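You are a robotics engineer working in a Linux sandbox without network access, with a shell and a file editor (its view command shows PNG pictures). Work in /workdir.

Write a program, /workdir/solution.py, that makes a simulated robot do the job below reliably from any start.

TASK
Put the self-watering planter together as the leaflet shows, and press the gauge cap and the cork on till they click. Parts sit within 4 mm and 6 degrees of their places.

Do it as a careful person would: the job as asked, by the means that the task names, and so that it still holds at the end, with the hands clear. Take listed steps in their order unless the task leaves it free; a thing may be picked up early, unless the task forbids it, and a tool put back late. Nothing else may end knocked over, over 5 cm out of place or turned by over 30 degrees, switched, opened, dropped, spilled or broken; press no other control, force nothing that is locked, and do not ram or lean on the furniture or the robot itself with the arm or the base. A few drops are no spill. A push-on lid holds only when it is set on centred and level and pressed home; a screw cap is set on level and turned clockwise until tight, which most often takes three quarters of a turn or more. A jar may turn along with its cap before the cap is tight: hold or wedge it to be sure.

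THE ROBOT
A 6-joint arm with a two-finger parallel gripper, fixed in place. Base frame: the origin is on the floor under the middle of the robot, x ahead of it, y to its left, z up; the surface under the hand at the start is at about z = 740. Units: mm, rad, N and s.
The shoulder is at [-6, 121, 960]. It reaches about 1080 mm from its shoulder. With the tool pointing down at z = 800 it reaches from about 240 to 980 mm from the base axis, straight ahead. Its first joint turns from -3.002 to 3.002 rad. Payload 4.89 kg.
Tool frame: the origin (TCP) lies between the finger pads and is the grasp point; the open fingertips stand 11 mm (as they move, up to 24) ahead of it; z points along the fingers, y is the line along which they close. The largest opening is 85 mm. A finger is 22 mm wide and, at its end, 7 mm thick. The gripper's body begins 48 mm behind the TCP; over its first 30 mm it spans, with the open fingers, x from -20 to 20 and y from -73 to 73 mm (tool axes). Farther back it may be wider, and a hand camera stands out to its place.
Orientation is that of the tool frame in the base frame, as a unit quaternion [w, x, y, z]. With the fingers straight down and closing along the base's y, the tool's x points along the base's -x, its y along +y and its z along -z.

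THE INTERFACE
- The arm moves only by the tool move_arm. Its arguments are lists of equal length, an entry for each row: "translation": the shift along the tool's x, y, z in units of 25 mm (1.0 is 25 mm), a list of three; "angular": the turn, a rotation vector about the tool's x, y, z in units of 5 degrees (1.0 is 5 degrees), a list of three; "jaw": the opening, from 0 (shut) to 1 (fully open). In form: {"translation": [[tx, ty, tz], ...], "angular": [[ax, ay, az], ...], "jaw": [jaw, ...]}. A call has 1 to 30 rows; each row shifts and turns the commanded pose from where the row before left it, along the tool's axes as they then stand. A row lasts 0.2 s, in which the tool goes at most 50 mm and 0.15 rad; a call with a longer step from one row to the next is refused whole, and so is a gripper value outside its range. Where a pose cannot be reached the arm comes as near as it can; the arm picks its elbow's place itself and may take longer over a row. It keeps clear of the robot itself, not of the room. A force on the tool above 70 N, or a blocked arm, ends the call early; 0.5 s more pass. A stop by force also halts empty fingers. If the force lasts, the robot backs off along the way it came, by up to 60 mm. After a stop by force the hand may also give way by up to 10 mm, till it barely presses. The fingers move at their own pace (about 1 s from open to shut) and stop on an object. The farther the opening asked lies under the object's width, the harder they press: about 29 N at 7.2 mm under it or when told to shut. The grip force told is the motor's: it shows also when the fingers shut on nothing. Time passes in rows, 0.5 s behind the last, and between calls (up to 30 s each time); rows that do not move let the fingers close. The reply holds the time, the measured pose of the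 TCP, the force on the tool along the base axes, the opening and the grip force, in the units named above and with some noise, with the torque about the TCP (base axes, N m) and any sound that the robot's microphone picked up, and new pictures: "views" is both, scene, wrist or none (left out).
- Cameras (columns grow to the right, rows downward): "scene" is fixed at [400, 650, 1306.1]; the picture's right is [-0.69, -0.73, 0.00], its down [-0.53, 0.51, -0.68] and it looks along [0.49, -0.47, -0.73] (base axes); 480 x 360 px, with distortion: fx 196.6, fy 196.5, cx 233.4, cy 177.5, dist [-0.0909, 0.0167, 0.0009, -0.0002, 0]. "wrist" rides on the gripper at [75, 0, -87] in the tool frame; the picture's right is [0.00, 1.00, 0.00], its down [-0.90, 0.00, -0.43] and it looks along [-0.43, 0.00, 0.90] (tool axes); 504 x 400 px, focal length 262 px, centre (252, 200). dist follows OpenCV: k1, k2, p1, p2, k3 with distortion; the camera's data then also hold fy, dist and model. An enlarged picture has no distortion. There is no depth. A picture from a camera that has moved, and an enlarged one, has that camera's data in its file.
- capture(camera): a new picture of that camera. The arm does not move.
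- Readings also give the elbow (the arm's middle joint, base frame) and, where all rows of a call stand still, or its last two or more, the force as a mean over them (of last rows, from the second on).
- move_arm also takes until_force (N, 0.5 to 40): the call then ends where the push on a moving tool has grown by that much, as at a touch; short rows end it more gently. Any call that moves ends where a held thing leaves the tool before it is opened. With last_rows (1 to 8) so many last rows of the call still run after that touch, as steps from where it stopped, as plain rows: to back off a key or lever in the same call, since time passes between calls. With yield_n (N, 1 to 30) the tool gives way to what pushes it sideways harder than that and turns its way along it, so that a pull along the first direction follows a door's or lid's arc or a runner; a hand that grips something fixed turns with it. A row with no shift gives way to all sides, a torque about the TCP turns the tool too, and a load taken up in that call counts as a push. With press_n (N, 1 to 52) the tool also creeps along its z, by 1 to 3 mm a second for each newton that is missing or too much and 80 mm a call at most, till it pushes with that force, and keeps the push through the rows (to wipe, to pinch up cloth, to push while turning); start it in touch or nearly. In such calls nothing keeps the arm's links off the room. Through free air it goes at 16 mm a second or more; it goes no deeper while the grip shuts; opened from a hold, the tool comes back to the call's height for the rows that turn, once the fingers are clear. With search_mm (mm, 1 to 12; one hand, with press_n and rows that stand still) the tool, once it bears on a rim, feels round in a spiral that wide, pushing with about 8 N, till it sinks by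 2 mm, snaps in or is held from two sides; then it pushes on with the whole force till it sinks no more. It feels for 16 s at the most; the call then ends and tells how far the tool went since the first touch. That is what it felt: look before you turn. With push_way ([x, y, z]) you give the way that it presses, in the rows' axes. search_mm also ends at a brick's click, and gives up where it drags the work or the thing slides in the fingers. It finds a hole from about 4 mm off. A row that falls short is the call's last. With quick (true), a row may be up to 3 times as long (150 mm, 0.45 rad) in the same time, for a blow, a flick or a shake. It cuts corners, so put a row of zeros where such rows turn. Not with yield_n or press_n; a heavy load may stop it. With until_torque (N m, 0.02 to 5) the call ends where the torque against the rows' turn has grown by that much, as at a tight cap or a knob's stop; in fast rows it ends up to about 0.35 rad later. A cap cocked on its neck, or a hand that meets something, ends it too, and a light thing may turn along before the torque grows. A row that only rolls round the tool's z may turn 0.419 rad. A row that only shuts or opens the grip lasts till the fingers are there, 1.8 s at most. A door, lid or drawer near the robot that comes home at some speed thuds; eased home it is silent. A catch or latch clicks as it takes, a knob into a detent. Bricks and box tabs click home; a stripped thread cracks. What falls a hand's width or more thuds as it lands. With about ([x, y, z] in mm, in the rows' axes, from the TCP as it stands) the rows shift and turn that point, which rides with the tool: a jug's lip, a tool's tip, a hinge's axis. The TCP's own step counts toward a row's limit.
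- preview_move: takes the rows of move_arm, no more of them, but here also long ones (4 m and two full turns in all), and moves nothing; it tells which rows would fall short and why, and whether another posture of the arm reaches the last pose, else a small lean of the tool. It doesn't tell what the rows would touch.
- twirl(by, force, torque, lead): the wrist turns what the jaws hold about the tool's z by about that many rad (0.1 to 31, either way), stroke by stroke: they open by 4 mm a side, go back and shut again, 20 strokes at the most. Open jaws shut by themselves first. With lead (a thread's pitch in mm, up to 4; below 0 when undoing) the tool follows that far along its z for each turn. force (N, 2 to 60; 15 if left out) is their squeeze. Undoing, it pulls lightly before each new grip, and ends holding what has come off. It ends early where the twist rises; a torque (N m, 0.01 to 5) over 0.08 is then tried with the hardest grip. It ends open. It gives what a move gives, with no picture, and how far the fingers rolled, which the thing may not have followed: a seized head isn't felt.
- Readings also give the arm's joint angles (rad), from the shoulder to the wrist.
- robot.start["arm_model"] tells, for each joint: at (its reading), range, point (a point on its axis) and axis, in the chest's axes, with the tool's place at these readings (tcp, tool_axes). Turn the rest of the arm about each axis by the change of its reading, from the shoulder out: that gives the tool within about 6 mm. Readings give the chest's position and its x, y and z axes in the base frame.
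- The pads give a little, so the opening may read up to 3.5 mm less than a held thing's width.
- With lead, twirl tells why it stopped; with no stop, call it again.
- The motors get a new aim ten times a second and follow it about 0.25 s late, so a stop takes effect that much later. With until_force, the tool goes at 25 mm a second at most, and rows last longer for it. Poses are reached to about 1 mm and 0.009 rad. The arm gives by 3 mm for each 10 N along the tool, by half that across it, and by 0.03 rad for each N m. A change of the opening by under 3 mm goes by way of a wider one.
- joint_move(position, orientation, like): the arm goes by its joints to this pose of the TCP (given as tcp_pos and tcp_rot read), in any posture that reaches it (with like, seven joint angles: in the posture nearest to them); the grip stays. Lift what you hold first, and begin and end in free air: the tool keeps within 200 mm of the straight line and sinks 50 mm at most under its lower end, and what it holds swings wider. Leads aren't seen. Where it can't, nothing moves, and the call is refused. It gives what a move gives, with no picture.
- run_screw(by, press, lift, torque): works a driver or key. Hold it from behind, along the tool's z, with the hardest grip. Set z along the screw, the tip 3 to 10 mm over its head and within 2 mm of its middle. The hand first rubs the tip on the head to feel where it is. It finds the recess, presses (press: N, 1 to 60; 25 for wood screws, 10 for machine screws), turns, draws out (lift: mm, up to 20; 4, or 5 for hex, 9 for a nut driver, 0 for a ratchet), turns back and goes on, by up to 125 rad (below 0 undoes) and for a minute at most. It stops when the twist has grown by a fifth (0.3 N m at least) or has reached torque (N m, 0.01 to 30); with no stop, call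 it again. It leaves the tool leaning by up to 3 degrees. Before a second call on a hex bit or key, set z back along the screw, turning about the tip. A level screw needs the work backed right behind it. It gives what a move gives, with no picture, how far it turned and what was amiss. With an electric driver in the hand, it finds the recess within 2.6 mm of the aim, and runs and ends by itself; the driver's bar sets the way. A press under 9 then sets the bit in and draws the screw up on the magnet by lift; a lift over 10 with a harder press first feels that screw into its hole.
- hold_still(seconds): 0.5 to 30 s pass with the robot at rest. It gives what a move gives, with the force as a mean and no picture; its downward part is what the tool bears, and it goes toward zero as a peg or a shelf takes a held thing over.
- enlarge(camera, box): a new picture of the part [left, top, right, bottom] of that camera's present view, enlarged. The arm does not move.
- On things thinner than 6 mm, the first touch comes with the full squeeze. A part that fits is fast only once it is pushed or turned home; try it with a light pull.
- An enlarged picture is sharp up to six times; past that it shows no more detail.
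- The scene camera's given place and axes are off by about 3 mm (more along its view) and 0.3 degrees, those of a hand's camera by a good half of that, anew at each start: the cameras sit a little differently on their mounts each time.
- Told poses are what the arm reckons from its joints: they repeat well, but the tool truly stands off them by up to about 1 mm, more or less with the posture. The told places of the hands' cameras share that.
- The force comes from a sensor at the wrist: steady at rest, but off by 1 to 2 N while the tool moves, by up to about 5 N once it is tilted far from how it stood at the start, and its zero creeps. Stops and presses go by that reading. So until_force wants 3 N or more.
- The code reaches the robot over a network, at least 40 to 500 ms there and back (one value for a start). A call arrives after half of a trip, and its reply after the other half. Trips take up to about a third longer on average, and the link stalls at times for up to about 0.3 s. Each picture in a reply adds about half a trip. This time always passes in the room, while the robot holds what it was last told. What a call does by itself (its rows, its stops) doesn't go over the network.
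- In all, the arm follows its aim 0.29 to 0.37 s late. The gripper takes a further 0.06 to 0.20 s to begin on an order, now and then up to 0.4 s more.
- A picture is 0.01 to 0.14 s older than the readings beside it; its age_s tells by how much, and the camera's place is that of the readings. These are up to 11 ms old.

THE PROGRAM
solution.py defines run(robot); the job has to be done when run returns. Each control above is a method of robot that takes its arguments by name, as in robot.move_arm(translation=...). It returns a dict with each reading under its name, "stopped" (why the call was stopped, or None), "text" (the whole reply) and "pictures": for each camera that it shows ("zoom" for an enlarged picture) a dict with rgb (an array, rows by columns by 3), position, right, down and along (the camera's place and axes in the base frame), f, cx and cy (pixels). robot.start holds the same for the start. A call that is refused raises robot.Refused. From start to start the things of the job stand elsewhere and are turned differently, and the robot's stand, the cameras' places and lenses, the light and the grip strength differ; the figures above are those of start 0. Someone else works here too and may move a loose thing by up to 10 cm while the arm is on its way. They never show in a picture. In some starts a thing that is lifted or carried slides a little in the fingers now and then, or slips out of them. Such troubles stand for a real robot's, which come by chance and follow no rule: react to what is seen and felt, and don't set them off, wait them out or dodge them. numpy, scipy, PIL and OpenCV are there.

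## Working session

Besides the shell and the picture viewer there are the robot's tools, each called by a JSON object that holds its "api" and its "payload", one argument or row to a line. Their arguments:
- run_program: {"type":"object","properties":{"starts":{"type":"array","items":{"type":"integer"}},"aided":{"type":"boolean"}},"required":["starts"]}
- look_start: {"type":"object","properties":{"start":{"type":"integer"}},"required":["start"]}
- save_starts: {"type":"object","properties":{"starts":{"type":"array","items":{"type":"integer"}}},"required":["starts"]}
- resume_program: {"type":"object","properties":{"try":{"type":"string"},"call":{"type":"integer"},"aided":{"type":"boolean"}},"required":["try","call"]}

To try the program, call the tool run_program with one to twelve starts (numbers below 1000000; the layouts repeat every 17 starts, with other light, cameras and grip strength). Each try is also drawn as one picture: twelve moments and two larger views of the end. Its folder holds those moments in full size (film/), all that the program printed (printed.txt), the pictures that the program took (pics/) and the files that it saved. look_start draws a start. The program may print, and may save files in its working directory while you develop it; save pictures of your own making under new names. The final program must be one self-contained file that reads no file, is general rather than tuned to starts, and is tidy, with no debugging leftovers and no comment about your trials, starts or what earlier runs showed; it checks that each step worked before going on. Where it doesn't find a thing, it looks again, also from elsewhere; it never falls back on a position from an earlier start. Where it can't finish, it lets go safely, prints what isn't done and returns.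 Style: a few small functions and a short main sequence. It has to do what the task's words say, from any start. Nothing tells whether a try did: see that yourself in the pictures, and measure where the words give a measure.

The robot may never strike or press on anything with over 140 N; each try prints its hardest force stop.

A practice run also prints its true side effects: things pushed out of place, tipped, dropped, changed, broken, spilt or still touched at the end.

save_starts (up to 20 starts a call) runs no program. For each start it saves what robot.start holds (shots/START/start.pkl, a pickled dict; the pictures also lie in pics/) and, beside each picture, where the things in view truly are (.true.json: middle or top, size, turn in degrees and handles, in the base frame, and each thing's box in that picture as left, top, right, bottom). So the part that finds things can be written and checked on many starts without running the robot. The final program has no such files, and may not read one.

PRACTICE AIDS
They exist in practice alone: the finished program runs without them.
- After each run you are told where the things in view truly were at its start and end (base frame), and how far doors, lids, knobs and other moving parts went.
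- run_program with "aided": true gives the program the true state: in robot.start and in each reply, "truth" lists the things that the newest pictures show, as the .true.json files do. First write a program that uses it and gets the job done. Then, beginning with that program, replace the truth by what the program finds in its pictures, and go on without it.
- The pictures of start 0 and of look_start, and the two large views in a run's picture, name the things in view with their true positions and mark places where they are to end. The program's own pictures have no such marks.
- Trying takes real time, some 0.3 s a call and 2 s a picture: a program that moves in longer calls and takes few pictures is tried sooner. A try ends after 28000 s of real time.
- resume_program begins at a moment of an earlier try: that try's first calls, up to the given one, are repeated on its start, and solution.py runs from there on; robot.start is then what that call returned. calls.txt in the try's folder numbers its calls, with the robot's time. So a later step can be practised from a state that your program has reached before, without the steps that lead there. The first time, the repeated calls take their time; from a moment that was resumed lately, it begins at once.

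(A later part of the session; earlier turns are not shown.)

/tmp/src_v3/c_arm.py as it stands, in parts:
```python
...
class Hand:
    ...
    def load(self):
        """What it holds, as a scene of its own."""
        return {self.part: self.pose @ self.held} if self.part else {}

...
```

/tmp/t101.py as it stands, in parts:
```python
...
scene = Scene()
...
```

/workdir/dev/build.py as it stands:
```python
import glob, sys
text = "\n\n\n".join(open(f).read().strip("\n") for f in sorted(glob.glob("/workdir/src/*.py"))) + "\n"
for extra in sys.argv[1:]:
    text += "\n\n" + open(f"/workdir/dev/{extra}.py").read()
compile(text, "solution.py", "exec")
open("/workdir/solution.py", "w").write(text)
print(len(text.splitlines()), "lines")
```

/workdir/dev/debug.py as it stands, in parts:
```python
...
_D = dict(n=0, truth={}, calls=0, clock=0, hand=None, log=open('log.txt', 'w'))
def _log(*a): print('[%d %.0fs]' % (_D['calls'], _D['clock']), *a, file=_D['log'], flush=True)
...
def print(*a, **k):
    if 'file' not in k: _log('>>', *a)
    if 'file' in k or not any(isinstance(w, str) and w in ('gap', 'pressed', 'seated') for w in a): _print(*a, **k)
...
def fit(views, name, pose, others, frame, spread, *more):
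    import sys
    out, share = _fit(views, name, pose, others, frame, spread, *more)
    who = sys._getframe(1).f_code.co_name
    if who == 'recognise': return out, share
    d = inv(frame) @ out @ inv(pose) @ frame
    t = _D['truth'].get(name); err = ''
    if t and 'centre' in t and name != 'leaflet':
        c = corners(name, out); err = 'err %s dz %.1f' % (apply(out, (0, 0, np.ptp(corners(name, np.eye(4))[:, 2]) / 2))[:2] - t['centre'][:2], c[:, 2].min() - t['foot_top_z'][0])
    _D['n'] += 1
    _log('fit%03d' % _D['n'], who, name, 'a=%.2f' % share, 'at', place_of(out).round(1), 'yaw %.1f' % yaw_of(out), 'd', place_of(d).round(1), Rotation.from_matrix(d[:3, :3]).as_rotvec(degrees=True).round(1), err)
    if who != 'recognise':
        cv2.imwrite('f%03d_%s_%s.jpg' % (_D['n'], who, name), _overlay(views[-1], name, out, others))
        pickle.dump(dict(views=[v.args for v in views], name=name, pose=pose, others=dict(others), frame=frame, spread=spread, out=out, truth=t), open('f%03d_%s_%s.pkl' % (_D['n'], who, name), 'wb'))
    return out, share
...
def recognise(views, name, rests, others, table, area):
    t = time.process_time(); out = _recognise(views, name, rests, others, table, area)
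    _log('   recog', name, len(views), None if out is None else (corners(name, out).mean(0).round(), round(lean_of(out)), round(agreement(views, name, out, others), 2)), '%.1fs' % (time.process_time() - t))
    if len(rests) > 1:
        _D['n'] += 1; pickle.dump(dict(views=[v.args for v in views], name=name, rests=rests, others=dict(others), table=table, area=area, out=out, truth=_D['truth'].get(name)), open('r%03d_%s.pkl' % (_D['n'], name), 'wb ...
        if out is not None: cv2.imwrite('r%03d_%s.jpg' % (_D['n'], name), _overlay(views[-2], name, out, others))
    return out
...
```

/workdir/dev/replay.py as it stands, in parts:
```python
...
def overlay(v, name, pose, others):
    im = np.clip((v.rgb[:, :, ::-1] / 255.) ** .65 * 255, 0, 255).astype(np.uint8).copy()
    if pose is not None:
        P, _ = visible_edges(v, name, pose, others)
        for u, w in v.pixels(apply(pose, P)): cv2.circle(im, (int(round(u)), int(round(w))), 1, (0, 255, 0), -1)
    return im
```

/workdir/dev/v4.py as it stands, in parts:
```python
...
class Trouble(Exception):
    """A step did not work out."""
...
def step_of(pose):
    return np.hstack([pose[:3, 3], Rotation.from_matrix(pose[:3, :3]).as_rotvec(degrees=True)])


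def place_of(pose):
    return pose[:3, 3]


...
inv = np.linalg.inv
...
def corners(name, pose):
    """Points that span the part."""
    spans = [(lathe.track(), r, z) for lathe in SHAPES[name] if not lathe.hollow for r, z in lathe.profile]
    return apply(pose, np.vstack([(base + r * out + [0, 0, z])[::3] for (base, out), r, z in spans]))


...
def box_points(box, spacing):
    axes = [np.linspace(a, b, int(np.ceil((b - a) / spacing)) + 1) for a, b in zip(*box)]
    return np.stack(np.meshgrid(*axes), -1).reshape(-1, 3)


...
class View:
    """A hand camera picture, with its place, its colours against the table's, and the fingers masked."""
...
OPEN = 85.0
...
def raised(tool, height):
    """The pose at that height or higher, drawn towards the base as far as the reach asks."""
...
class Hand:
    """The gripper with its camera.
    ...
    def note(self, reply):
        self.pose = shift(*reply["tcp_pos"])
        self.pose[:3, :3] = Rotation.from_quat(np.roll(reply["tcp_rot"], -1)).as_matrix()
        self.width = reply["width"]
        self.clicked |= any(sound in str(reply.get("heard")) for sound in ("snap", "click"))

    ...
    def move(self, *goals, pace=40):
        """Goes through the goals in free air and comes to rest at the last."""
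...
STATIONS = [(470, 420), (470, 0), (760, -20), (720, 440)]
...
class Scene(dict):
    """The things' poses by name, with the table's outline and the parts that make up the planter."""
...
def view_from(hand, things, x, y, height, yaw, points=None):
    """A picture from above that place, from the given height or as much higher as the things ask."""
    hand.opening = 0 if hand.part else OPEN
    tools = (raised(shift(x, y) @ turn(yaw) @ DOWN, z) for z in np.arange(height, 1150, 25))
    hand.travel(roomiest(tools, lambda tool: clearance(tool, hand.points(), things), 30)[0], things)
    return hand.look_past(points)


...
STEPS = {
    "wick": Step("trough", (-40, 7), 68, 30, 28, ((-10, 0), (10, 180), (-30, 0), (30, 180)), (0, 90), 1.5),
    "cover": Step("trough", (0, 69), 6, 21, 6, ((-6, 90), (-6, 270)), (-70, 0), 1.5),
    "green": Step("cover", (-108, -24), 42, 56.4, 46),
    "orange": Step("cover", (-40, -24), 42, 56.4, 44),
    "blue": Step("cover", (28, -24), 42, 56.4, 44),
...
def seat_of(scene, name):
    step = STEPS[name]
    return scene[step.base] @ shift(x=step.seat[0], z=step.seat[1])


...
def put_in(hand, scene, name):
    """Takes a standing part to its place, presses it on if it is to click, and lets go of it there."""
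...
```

```bash
cd /workdir && cat > dev/lab.py <<'EOF'
# practice only: lets each part fall once at a random moment of its carry, and goes on after a failure
_TODROP = list(STEPS)
_ARM = dict(rows=None)
_follow = Hand.follow
def _lab_follow(hand, poses, **options):
    if _ARM['rows'] is None or not hand.part: return _follow(hand, poses, **options)
    k = min(_ARM['rows'], len(poses) - 1, 25); _ARM['rows'] = None
    batch = poses[:k + 3]
    rows = np.array([step_of(inv(a) @ b) for a, b in zip([hand.aim, *batch], batch)])
    jaw = [0.0] * k + [min(hand.width + 22, 85) / 85] * (len(rows) - k)
    reply = hand.robot.move_arm(translation=(rows[:, :3] / 25).tolist(), angular=(rows[:, 3:] / 5).tolist(), jaw=jaw)
    hand.note(reply); hand.aim = hand.pose; hand.part = None; hand.opening = OPEN
    _log('>>', 'lab drop at row', k, place_of(batch[k]).round())
    raise Trouble('dropped')
Hand.follow = _lab_follow
_bring = bring
def bring(hand, scene, name):
    if name in _TODROP:
        _TODROP.remove(name); _ARM['rows'] = int(np.random.default_rng(int(hand.pose[0, 3] * 10)).integers(2, 13))
    _bring(hand, scene, name)
_install = install
def install(hand, scene, name):
    if STEPS[name].base not in scene.planter: return _log('>>', name, 'SKIPPED')
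    try: _install(hand, scene, name)
    except Blocked: raise
    except Trouble as e: _log('>>', name, 'FAILED', e); hand.part = None
_print0 = _print
def _print(*a, **k):
    if 'file' in k: _print0(*a, **k)
EOF
python3 - <<'EOF'
s = open('/workdir/dev/debug.py').read()
s = s.replace("    if len(rests) > 1:\n", "    import sys\n    if sys._getframe(1).f_code.co_name != 'survey':\n")
s = s.replace("out=out, truth=_D['truth'].get(name)), open('r%03d", "out=out, truth=_D['truth'].get(name), all=dict(_D['truth'])), open('r%03d")
open('/workdir/dev/debug.py', 'w').write(s)
EOF
python3 dev/build.py debug lab; df -h /workdir | tail -1; du -sh runs
```

```text
1316 lines
/dev/vda        252G  4.0G   78G   5% /
2.6G	runs
```

{"api": "run_program", "payload": {
  "starts": [51],
  "aided": true
}}

```text
start 51: the program ran to its end; ended at 820 s after 229 calls; force stops 0; side effects: none; picture: runs/033_start51/film.png
truly, at the start (base frame, mm): clay wick middle [615.0, 543.0, 758.0], turned -33.0 degrees; bamboo cover middle [635.0, 297.0, 758.0], turned -92.0 degrees; green potted succulent middle [504.0, -18.0, 795.0], turned 106.0 degrees; orange potted succulent middle [460.0, 153.0, 782.0], turned -141.0 degrees; blue potted succulent middle [728.0, -102.0, 789.0], turned 107.0 degrees; gauge tube middle [576.0, 21.0, 788.0], turned 140.0 degrees; red float middle [909.0, 50.0, 803.0], turned -128.0 degrees; gauge cap middle [860.0, 397.0, 765.0], turned -57.0 degrees; filler cork middle [827.0, 568.0, 755.0], turned -174.0 degrees
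truly, at the end (base frame, mm): clay wick middle [704.0, 337.0, 755.0], turned -90.0 degrees; bamboo cover middle [787.0, 300.0, 831.0], turned -91.0 degrees; green potted succulent middle [504.0, -18.0, 795.0], turned 106.0 degrees; orange potted succulent middle [460.0, 153.0, 782.0], turned -141.0 degrees; blue potted succulent middle [728.0, -102.0, 789.0], turned 107.0 degrees; gauge tube middle [576.0, 21.0, 788.0], turned 140.0 degrees; red float middle [909.0, 50.0, 803.0], turned -128.0 degrees; gauge cap middle [860.0, 397.0, 765.0], turned -57.0 degrees; filler cork middle [827.0, 568.0, 755.0], turned -174.0 degrees; ceramic trough middle [770.0, 300.0, 777.0], turned -90.0 degrees; planter leaflet middle [1034.0, 422.0, 873.0], turned -86.0 degrees; gauge holder middle [929.0, 75.0, 758.0], turned -128.0 degrees
```

```bash
cd /workdir && grep -v " mv \|fit0\|fit1" runs/033_start51/log.txt | grep -v "recog [a-z]* 4 " | cut -c1-170 | sed -n 1,70p
```

```text
[22 64s] mount [ 2.01 -1.2  -2.27] [ 0.01 -0.05  0.  ] trough [770.17 300.05 740.  ] -89.83829487141026
[25 69s]    truth wick [615.0, 543.0, 758.0] -> [642.0, 599.0, 759.0] -51.0 0 [740.0, 777.0]
[26 72s]    truth wick [642.0, 599.0, 759.0] -> [657.0, 629.0, 758.0] -56.0 0 [740.0, 777.0]
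[29 78s] >> wick: the fingers missed it
[45 134s]    recog wick 3 (array([656., 630., 764.]), 0, np.float32(0.88)) 1.4s
[45 134s] >> located wick [656. 630. 764.] lean 0 truth [657.0, 629.0, 758.0] 0
[51 146s]    truth wick [656.0, 629.0, 759.0] -> [657.0, 629.0, 808.0] -56.0 0 [789.0, 826.0]
[52 149s]    truth wick [657.0, 629.0, 808.0] -> [704.0, 337.0, 755.0] -90.0 90 [740.0, 770.0]
[52 149s] >> lab drop at row 11 [680. 330. 986.]
[52 149s] >> wick: dropped
[70 212s]    recog wick 3 (array([701., 270., 837.]), 90, np.float32(0.27)) 5.7s
[81 236s]    recog wick 8 (array([705., 397., 764.]), 0, np.float32(0.26)) 15.3s
[87 280s]    recog wick 3 (array([709., 382., 755.]), 90, np.float32(0.34)) 6.1s
[96 306s]    recog wick 12 (array([709., 299., 837.]), 90, np.float32(0.26)) 18.6s
[102 347s]    recog wick 3 (array([698., 339., 755.]), 90, np.float32(0.53)) 5.7s
[102 347s] >> located wick [698. 339. 755.] lean 90 truth [704.0, 337.0, 755.0] 90
[102 347s] >> wick: there is no room to take it
[117 412s]    recog wick 3 (array([709., 335., 755.]), 90, np.float32(0.54)) 6.6s
[117 412s] >> located wick [709. 335. 755.] lean 90 truth [704.0, 337.0, 755.0] 90
[117 412s] >> wick: there is no room to take it
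[132 479s]    recog wick 3 (array([702., 336., 764.]), 0, np.float32(0.33)) 5.7s
[142 502s]    recog wick 8 (array([705., 379., 764.]), 0, np.float32(0.27)) 15.1s
[148 546s]    recog wick 3 (array([700., 337., 764.]), 0, np.float32(0.32)) 5.6s
[157 571s]    recog wick 12 (array([698., 302., 837.]), 90, np.float32(0.26)) 17.5s
[163 612s]    recog wick 3 (array([701., 336., 764.]), 0, np.float32(0.32)) 5.8s
[163 612s] >> located wick NOT truth [704.0, 337.0, 755.0] 90
[167 624s] >> wick NOT SEATED 
[167 624s] >> wick FAILED the wick could not be put in
[173 636s]    truth cover [635.0, 296.0, 758.0] -> [635.0, 296.0, 808.0] -92.0 0 [790.0, 826.0]
[174 638s]    truth cover [635.0, 296.0, 808.0] -> [787.0, 300.0, 831.0] -91.0 5 [809.0, 853.0]
[174 638s] >> lab drop at row 7 [806. 306. 954.]
[174 638s] >> cover: dropped
[191 691s]    recog cover 3 None 0.7s
[200 708s]    recog cover 8 (array([1115.,   45.,  753.]), 0, np.float32(0.17)) 8.6s
[208 748s]    recog cover 3 None 0.8s
[217 768s]    recog cover 12 (array([876., 305., 753.]), 0, np.float32(0.22)) 13.3s
[224 808s]    recog cover 3 None 0.9s
[224 808s] >> located cover NOT truth [787.0, 300.0, 831.0] 5
[228 816s] >> cover NOT SEATED 
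[228 816s] >> cover FAILED the cover could not be put in
[228 816s] >> green SKIPPED
[228 816s] >> orange SKIPPED
[228 816s] >> blue SKIPPED
[228 816s] >> tube SKIPPED
[228 816s] >> float SKIPPED
[228 816s] >> cap SKIPPED
[228 816s] >> cork SKIPPED
[229 820s] cpu 410.170101506
```

```bash
cd /workdir && cat > dev/falls.py <<'EOF'
# practice only: lets each part fall during its carry and saves pictures of how it lies (no recovery)
_ARM = dict(rows=None)
_follow = Hand.follow
def _lab_follow(hand, poses, **options):
    if _ARM['rows'] is None or not hand.part: return _follow(hand, poses, **options)
    k = min(_ARM['rows'], len(poses) - 1, 25); _ARM['rows'] = None
    batch = poses[:k + 3]
    rows = np.array([step_of(inv(a) @ b) for a, b in zip([hand.aim, *batch], batch)])
    jaw = [0.0] * k + [min(hand.width + 22, 85) / 85] * (len(rows) - k)
    reply = hand.robot.move_arm(translation=(rows[:, :3] / 25).tolist(), angular=(rows[:, 3:] / 5).tolist(), jaw=jaw)
    hand.note(reply); hand.aim = hand.pose; hand.part = None; hand.opening = OPEN
    _log('>>', 'lab drop at row', k, place_of(batch[k]).round())
    raise Trouble('dropped')
Hand.follow = _lab_follow
_bring = bring
def bring(hand, scene, name):
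    rng = np.random.default_rng(int(hand.pose[0, 3] * 10))
    _ARM['rows'] = int(rng.integers(3, 9) if rng.random() < .75 else rng.integers(9, 15))
    _bring(hand, scene, name)
_JPG = lambda v: (dict(v.args[0], rgb=cv2.imencode('.png', v.args[0]['rgb'])[1]), *v.args[1:])
def install(hand, scene, name):
    planned = Scene(scene, scene.table)
    for base in ('cover', 'tube'):
        if list(STEPS).index(name) > list(STEPS).index(base): planned[base] = seat_of(planned, base)
    try: put_in(hand, planned, name)
    except Blocked: raise
    except Trouble as e:
        if str(e) != 'dropped' and 'slipped' not in str(e): return _log('>>', name, 'LAB SKIP', e)
    scene.pop(name)
    hand.move(raised(hand.pose, 1130))
    far = [view_from(hand, scene, x, y, 1130, 0) for x, y in STATIONS]
    t = _D['truth'][name]; x, y, z = t['centre']
    _log('>>', 'FELL', name, t['centre'], t['yaw'], t['tilt'], t['foot_top_z'])
    close = []
    if z > 740 and np.hypot(x, y) < 1050:
        r = max(np.ptp(corners(name, np.eye(4)), axis=0)) / 2 + 30
        box = box_points(((x - r, y - r, 740), (x + r, y + r, z + 40)), 500); bearing = np.degrees(np.arctan2(y, x))
        try:
            for side in (-100, -10, 80, 145):
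                close.append(view_from(hand, scene, x, y, 970, bearing + side, box))
        except Blocked: raise
        except Trouble as e: _log('>>', e)
    pickle.dump(dict(name=name, far=[_JPG(v) for v in far], close=[_JPG(v) for v in close], scene=dict(scene), table=scene.table, truth=dict(_D['truth'])), open(f'fall_{name}.pkl', 'wb'))
_print0 = _print
def _print(*a, **k):
    if 'file' in k: _print0(*a, **k)
EOF
python3 dev/build.py debug falls
```

```text
1333 lines
```

{"api": "run_program", "payload": {
  "starts": [52,53,54,55,56,57,58,59,60,61],
  "aided": true
}}

```text
start 52: the program ran to its end; ended at 496 s after 233 calls; force stops 0; side effects: planter dome on the floor; planter cover was dropped, not set down; planter pot green was dropped, not set down; planter pot blue was dropped, not set down; planter wick was dropped, not set down; picture: runs/034_start52/film.png
truly, at the start (base frame, mm): clay wick middle [752.0, 491.0, 758.0], turned -1.0 degrees; bamboo cover middle [455.0, 297.0, 758.0], turned -108.0 degrees; green potted succulent middle [546.0, -103.0, 795.0], turned -87.0 degrees; orange potted succulent middle [779.0, -172.0, 782.0], turned -114.0 degrees; blue potted succulent middle [610.0, 207.0, 789.0], turned 42.0 degrees; gauge tube middle [764.0, -9.0, 788.0], turned -166.0 degrees; red float middle [691.0, -73.0, 803.0], turned -93.0 degrees; gauge cap middle [616.0, 371.0, 765.0], turned 123.0 degrees; filler cork middle [710.0, 606.0, 755.0], turned -68.0 degrees; ceramic trough middle [720.0, 200.0, 777.0], turned -90.0 degrees
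truly, at the end (base frame, mm): clay wick middle [704.0, 397.0, 758.0], turned 39.0 degrees; bamboo cover middle [498.0, 277.0, 753.0], turned -122.0 degrees; green potted succulent middle [618.0, -91.0, 770.0], turned -27.0 degrees; orange potted succulent middle [692.0, 61.0, 841.0], turned -100.0 degrees; blue potted succulent middle [622.0, 217.0, 769.0], turned 90.0 degrees; gauge tube middle [713.0, 167.0, 764.0], turned 176.0 degrees; red float middle [735.0, 143.0, 803.0], turned 108.0 degrees; filler cork middle [715.0, 252.0, 763.0], turned 128.0 degrees; ceramic trough middle [720.0, 200.0, 777.0], turned -90.0 degrees; planter leaflet middle [971.0, 382.0, 873.0], turned -90.0 degrees; gauge holder middle [694.0, -41.0, 758.0], turned -93.0 degrees

start 53: the program ran to its end; ended at 513 s after 241 calls; force stops 0; side effects: none; picture: runs/034_start53/film.png
truly, at the start (base frame, mm): clay wick middle [803.0, 567.0, 758.0], turned -24.0 degrees; bamboo cover middle [406.0, 208.0, 758.0], turned 8.0 degrees; green potted succulent middle [565.0, 11.0, 795.0], turned 129.0 degrees; orange potted succulent middle [643.0, -129.0, 782.0], turned -16.0 degrees; blue potted succulent middle [442.0, 24.0, 789.0], turned -96.0 degrees; gauge tube middle [539.0, -188.0, 788.0], turned 42.0 degrees; red float middle [771.0, -143.0, 803.0], turned -88.0 degrees; gauge cap middle [566.0, 332.0, 765.0], turned -83.0 degrees; filler cork middle [679.0, 351.0, 755.0], turned 163.0 degrees; ceramic trough middle [670.0, 150.0, 777.0], turned -90.0 degrees; gauge holder middle [771.0, -111.0, 758.0], turned -88.0 degrees; planter leaflet middle [899.0, 235.0, 873.0], turned -88.0 degrees
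truly, at the end (base frame, mm): clay wick middle [846.0, 614.0, 758.0], turned -45.0 degrees; bamboo cover middle [466.0, 191.0, 758.0], turned -15.0 degrees; green potted succulent middle [684.0, 152.0, 803.0], turned 142.0 degrees; orange potted succulent middle [670.0, -118.0, 767.0], turned 23.0 degrees; blue potted succulent middle [554.0, 88.0, 769.0], turned -101.0 degrees; gauge tube middle [671.0, -70.0, 754.0], turned 58.0 degrees; red float middle [630.0, -10.0, 747.0], turned 74.0 degrees; gauge cap middle [584.0, 273.0, 765.0], turned -79.0 degrees; filler cork middle [669.0, 83.0, 765.0], turned -177.0 degrees; ceramic trough middle [670.0, 150.0, 777.0], turned -90.0 degrees; planter leaflet middle [899.0, 235.0, 873.0], turned -88.0 degrees; gauge holder middle [771.0, -111.0, 758.0], turned -88.0 degrees

start 54: the program ran to its end; ended at 571 s after 246 calls; force stops 0; side effects: none; picture: runs/034_start54/film.png
truly, at the start (base frame, mm): clay wick middle [579.0, 605.0, 758.0], turned -129.0 degrees; bamboo cover middle [443.0, 367.0, 758.0], turned -26.0 degrees; green potted succulent middle [715.0, -51.0, 795.0], turned -95.0 degrees; orange potted succulent middle [526.0, 105.0, 782.0], turned 76.0 degrees; blue potted succulent middle [623.0, 8.0, 789.0], turned 66.0 degrees; gauge tube middle [581.0, -73.0, 788.0], turned -161.0 degrees; red float middle [792.0, -63.0, 803.0], turned -104.0 degrees; gauge cap middle [792.0, 679.0, 765.0], turned 44.0 degrees; filler cork middle [732.0, 564.0, 755.0], turned 141.0 degrees; gauge holder middle [800.0, -32.0, 758.0], turned -104.0 degrees
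truly, at the end (base frame, mm): clay wick middle [630.0, 288.0, 758.0], turned -90.0 degrees; bamboo cover middle [829.0, 250.0, 783.0], turned -99.0 degrees; green potted succulent middle [688.0, 37.0, 770.0], turned 0.0 degrees; orange potted succulent middle [575.0, 90.0, 767.0], turned -144.0 degrees; blue potted succulent middle [606.0, 26.0, 789.0], turned 56.0 degrees; gauge tube middle [659.0, 16.0, 778.0], turned -145.0 degrees; red float middle [764.0, 71.0, 747.0], turned -107.0 degrees; gauge cap middle [300.0, 455.0, 756.0], turned -180.0 degrees; filler cork middle [731.0, 326.0, 764.0], turned 107.0 degrees; ceramic trough middle [720.0, 250.0, 777.0], turned -90.0 degrees; planter leaflet middle [954.0, 339.0, 873.0], turned -103.0 degrees

start 55: the program ran to its end; ended at 438 s after 227 calls; force stops 0; side effects: none; picture: runs/034_start55/film.png
truly, at the start (base frame, mm): clay wick middle [648.0, 525.0, 758.0], turned 28.0 degrees; bamboo cover middle [437.0, 188.0, 758.0], turned -62.0 degrees; green potted succulent middle [639.0, 4.0, 795.0], turned -128.0 degrees; orange potted succulent middle [630.0, -142.0, 782.0], turned -71.0 degrees; blue potted succulent middle [721.0, -112.0, 789.0], turned 76.0 degrees; gauge tube middle [760.0, 327.0, 788.0], turned -149.0 degrees; red float middle [765.0, 16.0, 803.0], turned -89.0 degrees; gauge cap middle [766.0, 420.0, 765.0], turned -9.0 degrees; filler cork middle [455.0, 553.0, 755.0], turned 100.0 degrees; gauge holder middle [765.0, 48.0, 758.0], turned -89.0 degrees
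truly, at the end (base frame, mm): clay wick middle [617.0, 412.0, 758.0], turned 57.0 degrees; bamboo cover middle [667.0, 235.0, 833.0], turned -84.0 degrees; green potted succulent middle [467.0, 189.0, 770.0], turned -32.0 degrees; orange potted succulent middle [673.0, -137.0, 767.0], turned -168.0 degrees; blue potted succulent middle [764.0, -158.0, 789.0], turned 77.0 degrees; gauge tube middle [764.0, 212.0, 754.0], turned -94.0 degrees; red float middle [529.0, 148.0, 747.0], turned 51.0 degrees; filler cork middle [543.0, 388.0, 755.0], turned 118.0 degrees; ceramic trough middle [670.0, 250.0, 777.0], turned -90.0 degrees

start 56: the program ran to its end; ended at 444 s after 200 calls; force stops 0; side effects: none; picture: runs/034_start56/film.png
truly, at the start (base frame, mm): clay wick middle [482.0, 529.0, 758.0], turned -9.0 degrees; bamboo cover middle [548.0, 189.0, 758.0], turned -41.0 degrees; green potted succulent middle [780.0, 82.0, 795.0], turned 56.0 degrees; orange potted succulent middle [587.0, -16.0, 782.0], turned 34.0 degrees; blue potted succulent middle [695.0, -91.0, 789.0], turned -86.0 degrees; gauge tube middle [883.0, 357.0, 788.0], turned 168.0 degrees; red float middle [909.0, 25.0, 803.0], turned -62.0 degrees; gauge cap middle [632.0, 444.0, 765.0], turned 111.0 degrees; filler cork middle [814.0, 517.0, 755.0], turned 86.0 degrees; gauge holder middle [894.0, 54.0, 758.0], turned -62.0 degrees
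truly, at the end (base frame, mm): clay wick middle [551.0, 479.0, 755.0], turned 54.0 degrees; bamboo cover middle [890.0, 304.0, 764.0], turned -83.0 degrees; green potted succulent middle [778.0, 202.0, 802.0], turned 65.0 degrees; orange potted succulent middle [587.0, 76.0, 767.0], turned 39.0 degrees; blue potted succulent middle [745.0, 95.0, 768.0], turned -6.0 degrees; gauge tube middle [924.0, 360.0, 777.0], turned 153.0 degrees; red float middle [738.0, 165.0, 798.0], turned 106.0 degrees; gauge cap middle [678.0, 435.0, 765.0], turned 115.0 degrees; filler cork middle [793.0, 431.0, 767.0], turned -170.0 degrees; ceramic trough middle [770.0, 300.0, 777.0], turned -90.0 degrees; planter leaflet middle [1033.0, 420.0, 873.0], turned -88.0 degrees

start 57: the program ran to its end; ended at 479 s after 232 calls; force stops 0; side effects: planter wick was dropped, not set down; planter pot green was dropped, not set down; planter pot orange was dropped, not set down; picture: runs/034_start57/film.png
truly, at the start (base frame, mm): clay wick middle [390.0, 564.0, 758.0], turned 138.0 degrees; bamboo cover middle [461.0, 213.0, 758.0], turned -79.0 degrees; green potted succulent middle [876.0, -92.0, 795.0], turned 141.0 degrees; orange potted succulent middle [683.0, -127.0, 782.0], turned 93.0 degrees; blue potted succulent middle [508.0, -60.0, 789.0], turned -99.0 degrees; gauge tube middle [713.0, -262.0, 788.0], turned -126.0 degrees; red float middle [773.0, -101.0, 803.0], turned -85.0 degrees; gauge cap middle [679.0, 463.0, 765.0], turned -53.0 degrees; filler cork middle [642.0, 399.0, 755.0], turned 4.0 degrees; ceramic trough middle [670.0, 150.0, 777.0], turned -90.0 degrees; planter leaflet middle [879.0, 317.0, 873.0], turned -80.0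 degrees; gauge holder middle [770.0, -69.0, 758.0], turned -85.0 degrees
truly, at the end (base frame, mm): clay wick middle [591.0, 282.0, 755.0], turned -99.0 degrees; bamboo cover middle [497.0, 198.0, 758.0], turned -81.0 degrees; green potted succulent middle [820.0, 4.0, 795.0], turned 158.0 degrees; orange potted succulent middle [678.0, 210.0, 792.0], turned 142.0 degrees; blue potted succulent middle [488.0, 9.0, 789.0], turned -105.0 degrees; gauge tube middle [674.0, -17.0, 793.0], turned -94.0 degrees; red float middle [666.0, 22.0, 804.0], turned -59.0 degrees; gauge cap middle [694.0, 272.0, 770.0], turned -177.0 degrees; filler cork middle [601.0, 267.0, 786.0], turned 75.0 degrees; ceramic trough middle [670.0, 150.0, 777.0], turned -90.0 degrees; planter leaflet middle [879.0, 317.0, 873.0], turned -80.0 degrees

start 58: the program ran to its end; ended at 422 s after 216 calls; force stops 0; side effects: planter pot green was dropped, not set down; planter pot blue was dropped, not set down; planter wick was dropped, not set down; planter pot orange was dropped, not set down; picture: runs/034_start58/film.png
truly, at the start (base frame, mm): clay wick middle [796.0, 602.0, 758.0], turned 35.0 degrees; bamboo cover middle [432.0, 92.0, 758.0], turned 25.0 degrees; green potted succulent middle [654.0, -78.0, 795.0], turned 89.0 degrees; orange potted succulent middle [862.0, -108.0, 782.0], turned 178.0 degrees; blue potted succulent middle [489.0, -207.0, 789.0], turned 67.0 degrees; gauge tube middle [497.0, -104.0, 788.0], turned 118.0 degrees; red float middle [785.0, -50.0, 803.0], turned -88.0 degrees; gauge cap middle [384.0, 424.0, 765.0], turned -26.0 degrees; filler cork middle [523.0, 267.0, 755.0], turned -31.0 degrees; gauge holder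 middle [784.0, -18.0, 758.0], turned -88.0 degrees
truly, at the end (base frame, mm): clay wick middle [727.0, 489.0, 758.0], turned 52.0 degrees; bamboo cover middle [458.0, 157.0, 758.0], turned 29.0 degrees; green potted succulent middle [677.0, 228.0, 805.0], turned 124.0 degrees; orange potted succulent middle [834.0, -53.0, 782.0], turned -176.0 degrees; blue potted succulent middle [551.0, -116.0, 769.0], turned 75.0 degrees; gauge tube middle [386.0, -104.0, 753.0], turned 43.0 degrees; red float middle [668.0, 73.0, 804.0], turned -46.0 degrees; gauge cap middle [431.0, 364.0, 765.0], turned -26.0 degrees; filler cork middle [647.0, 113.0, 763.0], turned 29.0 degrees; ceramic trough middle [670.0, 200.0, 777.0], turned -90.0 degrees; gauge holder middle [783.0, -19.0, 758.0], turned -89.0 degrees; planter leaflet middle [939.0, 205.0, 873.0], turned -91.0 degrees

start 59: the program ran to its end; ended at 591 s after 247 calls; force stops 0; side effects: planter wick was dropped, not set down; planter pot green was dropped, not set down; planter pot blue was dropped, not set down; planter cover was dropped, not set down; planter pot orange was dropped, not set down; picture: runs/034_start59/film.png
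truly, at the start (base frame, mm): clay wick middle [498.0, 693.0, 758.0], turned 141.0 degrees; bamboo cover middle [420.0, 309.0, 758.0], turned -118.0 degrees; green potted succulent middle [839.0, -56.0, 795.0], turned 16.0 degrees; orange potted succulent middle [421.0, -14.0, 782.0], turned 154.0 degrees; blue potted succulent middle [451.0, 90.0, 789.0], turned 19.0 degrees; gauge tube middle [770.0, 365.0, 788.0], turned -16.0 degrees; red float middle [620.0, -11.0, 803.0], turned -94.0 degrees; gauge cap middle [735.0, 563.0, 765.0], turned -171.0 degrees; filler cork middle [674.0, 509.0, 755.0], turned 168.0 degrees; gauge holder middle [623.0, 21.0, 758.0], turned -94.0 degrees
truly, at the end (base frame, mm): clay wick middle [535.0, 560.0, 758.0], turned -168.0 degrees; bamboo cover middle [547.0, 308.0, 758.0], turned -96.0 degrees; green potted succulent middle [761.0, 179.0, 795.0], turned 34.0 degrees; orange potted succulent middle [475.0, 32.0, 767.0], turned -166.0 degrees; blue potted succulent middle [680.0, 275.0, 798.0], turned 76.0 degrees; gauge tube middle [685.0, 196.0, 795.0], turned 0.0 degrees; red float middle [649.0, 169.0, 798.0], turned -25.0 degrees; gauge cap middle [634.0, 159.0, 831.0], turned -86.0 degrees; filler cork middle [665.0, 399.0, 763.0], turned 153.0 degrees; ceramic trough middle [669.0, 300.0, 777.0], turned -90.0 degrees; planter leaflet middle [911.0, 435.0, 873.0], turned -90.0 degrees

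start 60: the program ran to its end; ended at 456 s after 226 calls; force stops 0; side effects: planter pot orange was dropped, not set down; planter wick was dropped, not set down; planter cover was dropped, not set down; planter pot blue was dropped, not set down; picture: runs/034_start60/film.png
truly, at the start (base frame, mm): clay wick middle [719.0, 647.0, 758.0], turned -87.0 degrees; bamboo cover middle [510.0, 271.0, 758.0], turned 146.0 degrees; green potted succulent middle [895.0, -89.0, 795.0], turned 35.0 degrees; orange potted succulent middle [538.0, -13.0, 782.0], turned 38.0 degrees; blue potted succulent middle [765.0, -133.0, 789.0], turned 52.0 degrees; gauge tube middle [869.0, 106.0, 788.0], turned -38.0 degrees; red float middle [777.0, -25.0, 803.0], turned -99.0 degrees; gauge cap middle [587.0, 435.0, 765.0], turned 62.0 degrees; filler cork middle [814.0, 448.0, 755.0], turned 104.0 degrees
truly, at the end (base frame, mm): clay wick middle [704.0, 301.0, 755.0], turned -90.0 degrees; bamboo cover middle [594.0, 264.0, 797.0], turned 179.0 degrees; green potted succulent middle [878.0, 190.0, 795.0], turned 176.0 degrees; orange potted succulent middle [777.0, 286.0, 792.0], turned 75.0 degrees; blue potted succulent middle [743.0, 47.0, 779.0], turned 89.0 degrees; gauge tube middle [911.0, 123.0, 754.0], turned -79.0 degrees; red float middle [787.0, 174.0, 757.0], turned -174.0 degrees; gauge cap middle [642.0, 75.0, 756.0], turned 95.0 degrees; filler cork middle [762.0, 163.0, 763.0], turned 78.0 degrees; ceramic trough middle [770.0, 250.0, 777.0], turned -90.0 degrees; gauge holder middle [783.0, 6.0, 758.0], turned -101.0 degrees; planter leaflet middle [966.0, 381.0, 873.0], turned -86.0 degrees

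start 61: the program ran to its end; ended at 508 s after 231 calls; force stops 0; side effects: planter pot orange on the floor; planter cover was dropped, not set down; planter wick was dropped, not set down; planter pot blue was dropped, not set down; planter pot green was dropped, not set down; picture: runs/034_start61/film.png
truly, at the start (base frame, mm): clay wick middle [737.0, 499.0, 758.0], turned 30.0 degrees; bamboo cover middle [500.0, 170.0, 758.0], turned -28.0 degrees; green potted succulent middle [879.0, 152.0, 795.0], turned 82.0 degrees; orange potted succulent middle [661.0, -114.0, 782.0], turned 126.0 degrees; blue potted succulent middle [874.0, -188.0, 789.0], turned -118.0 degrees; gauge tube middle [606.0, 20.0, 788.0], turned -168.0 degrees; red float middle [839.0, -63.0, 803.0], turned -94.0 degrees; gauge cap middle [566.0, 471.0, 765.0], turned -91.0 degrees; filler cork middle [863.0, 397.0, 755.0], turned -78.0 degrees
truly, at the end (base frame, mm): clay wick middle [682.0, 257.0, 758.0], turned 87.0 degrees; bamboo cover middle [656.0, 178.0, 800.0], turned -67.0 degrees; green potted succulent middle [872.0, 156.0, 770.0], turned -127.0 degrees; blue potted succulent middle [826.0, -21.0, 825.0], turned -100.0 degrees; gauge tube middle [560.0, 67.0, 753.0], turned 1.0 degrees; red float middle [568.0, -13.0, 747.0], turned -18.0 degrees; gauge cap middle [527.0, 419.0, 765.0], turned -92.0 degrees; filler cork middle [772.0, 263.0, 763.0], turned 110.0 degrees; ceramic trough middle [770.0, 200.0, 777.0], turned -90.0 degrees; planter leaflet middle [1044.0, 218.0, 873.0], turned -87.0 degrees; gauge holder middle [841.0, -32.0, 758.0], turned -94.0 degrees
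```

```bash
cd /workdir && python3 - <<'EOF'
import glob, re
rows = {}
for f in sorted(glob.glob('runs/034_*/log.txt')):
    k = None
    for l in open(f):
        if 'lab drop' in l: k = l.split('row')[1].split()[0]
        if 'FELL' in l:
            m = re.search(r'FELL (\w+) \[(.*?)\] (\S+) (\S+) \[(.*?)\]', l)
            rows.setdefault(m[1], []).append('%s:k%s t%s z%d' % (f[14:16], k, m[4], float(m[5].split(',')[0]) - 740)); k = None
for n, r in rows.items(): print(n, ' | '.join(r))
EOF
```

```text
wick 52:k6 t0 z0 | 54:k10 t0 z0 | 55:k6 t0 z0 | 56:k9 t90 z0 | 57:k14 t9 z-1 | 58:k5 t0 z0 | 59:k8 t0 z0 | 60:k11 t90 z0 | 61:k10 t0 z0
cover 52:k6 t175 z-18 | 53:k6 t14 z-2 | 54:k14 t141 z-15 | 55:k9 t0 z75 | 56:k11 t147 z-15 | 57:k4 t0 z0 | 59:k6 t0 z0 | 60:k7 t16 z-2 | 61:k7 t29 z-5
green 52:k4 t79 z-14 | 53:k7 t34 z-5 | 54:k5 t79 z-12 | 55:k6 t79 z-14 | 56:k5 t0 z7 | 57:k5 t0 z0 | 58:k10 t15 z1 | 59:k8 t0 z0 | 60:k7 t39 z-10 | 61:k5 t79 z-19
orange 52:k7 t81 z61 | 53:k3 t79 z-19 | 54:k4 t79 z-19 | 55:k3 t79 z-19 | 56:k3 t79 z-14 | 57:k12 t41 z-5 | 58:k4 t0 z0 | 59:k4 t79 z-14 | 60:k13 t30 z0 | 61:k8 t79 z-753
blue 52:k7 t79 z-19 | 53:k6 t79 z-14 | 54:k3 t0 z0 | 56:k8 t87 z-14 | 58:k4 t79 z-14 | 59:k8 t37 z-3 | 60:k6 t63 z-18 | 61:k7 t0 z36
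tube 52:k9 t93 z0 | 53:k5 t87 z-4 | 54:k3 t49 z-6 | 55:k6 t87 z-4 | 57:k7 t2 z4 | 59:k6 t0 z7 | 61:k4 t87 z-10
float 52:k8 t56 z23 | 53:k5 t90 z-3 | 54:k3 t90 z-3 | 55:k6 t90 z-1 | 56:k8 t33 z5 | 57:k9 t0 z7 | 58:k9 t0 z7 | 59:k9 t0 z7 | 60:k6 t87 z4 | 61:k3 t90 z-3
cork 52:k12 t93 z4 | 53:k8 t104 z3 | 54:k7 t43 z-1 | 55:k7 t67 z-7 | 56:k14 t143 z5 | 57:k6 t97 z23 | 58:k10 t93 z2 | 59:k6 t93 z3 | 60:k11 t93 z3 | 61:k6 t93 z0
cap 53:k3 t0 z0 | 54:k7 t90 z0 | 55:k5 t0 z0 | 57:k7 t97 z7 | 58:k3 t0 z0 | 59:k14 t48 z57 | 60:k3 t90 z-1
```

```bash
cd /workdir && cat >> dev/replay.py <<'EOF'
def unpack(a):
    p = dict(a[0]); 
    if p['rgb'].ndim < 3: p['rgb'] = cv2.imdecode(p['rgb'], cv2.IMREAD_COLOR)
    v = View(p, *a[1:]); v.rgb = p['rgb']; return v
def sheet(ims, cols, path, size=(300, 240)):
    ims = [cv2.resize(i, size, interpolation=cv2.INTER_AREA) for i in ims]
    ims += [0 * ims[0]] * (-len(ims) % cols)
    cv2.imwrite(path, np.vstack([np.hstack(ims[k:k + cols]) for k in range(0, len(ims), cols)]))
def label(im, text):
    cv2.putText(im, text, (5, 30), 0, 1.0, (0, 255, 255), 2); return im
EOF
cat > /tmp/show.py <<'EOF'
exec(open('/workdir/dev/replay.py').read())
ims = []
for name in sys.argv[1:]:
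    for f in sorted(glob.glob(f'/workdir/runs/034_*/fall_{name}.pkl')):
        d = pickle.load(open(f, 'rb'))
        if d['close']: ims.append(label(overlay(unpack(d['close'][1]), name, None, {}), f"{f.split('start')[1][:2]} {name} t{d['truth'][name]['tilt']}"))
sheet(ims, 5, '/tmp/m.png', (280, 224))
EOF
python3 /tmp/show.py wick cover
```

```text
(no output)
```

View /tmp/m.png

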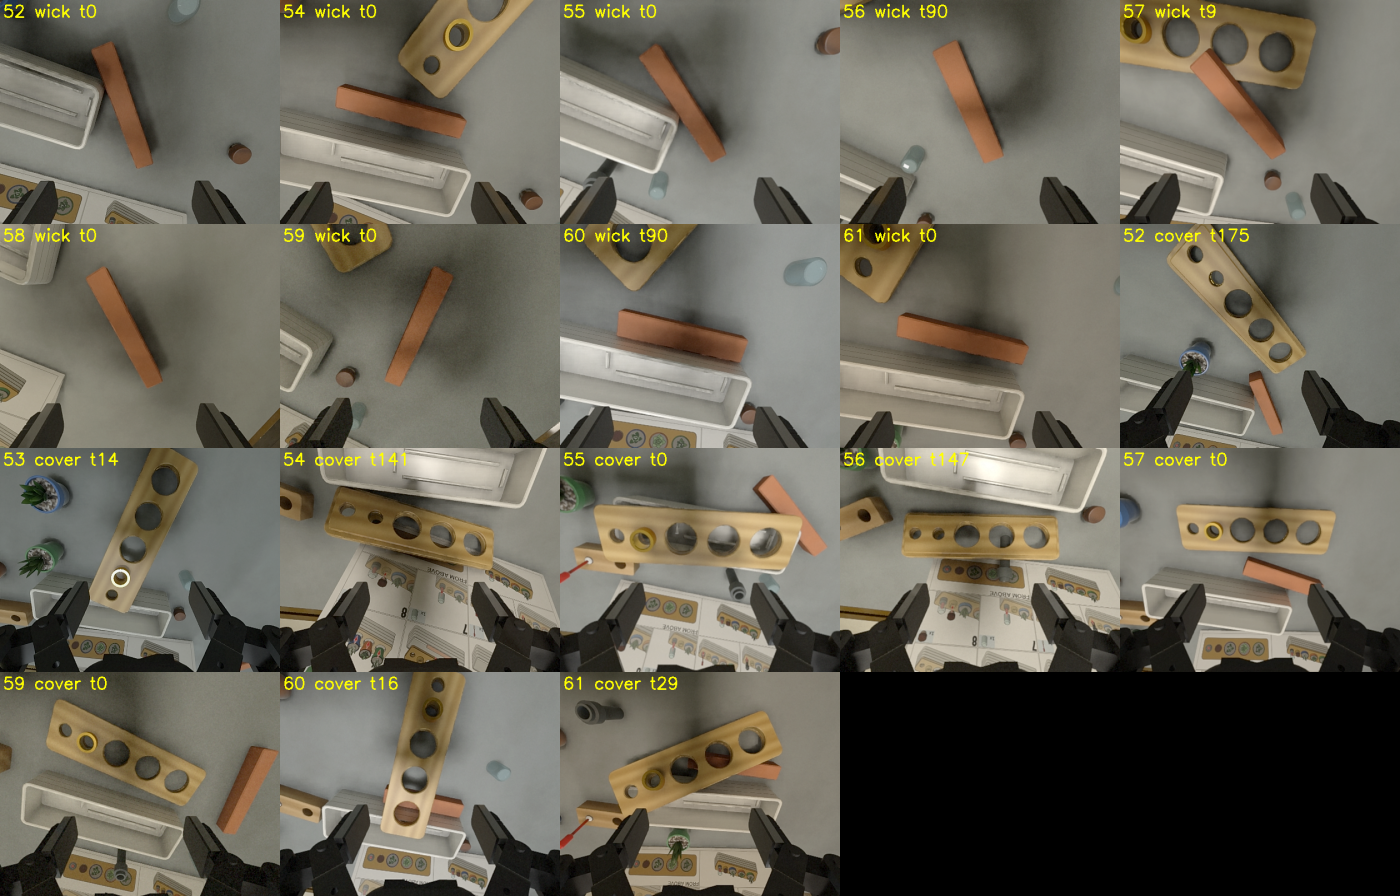

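```bash
cd /workdir && sed -i 's/sheet(ims, 5, .\/tmp\/m.png., (280, 224))/sheet(ims, 9, "\/tmp\/m.png", (190, 152))/' /tmp/show.py && python3 /tmp/show.py green orange blue tube float cap cork
```

```text
(no output)
```

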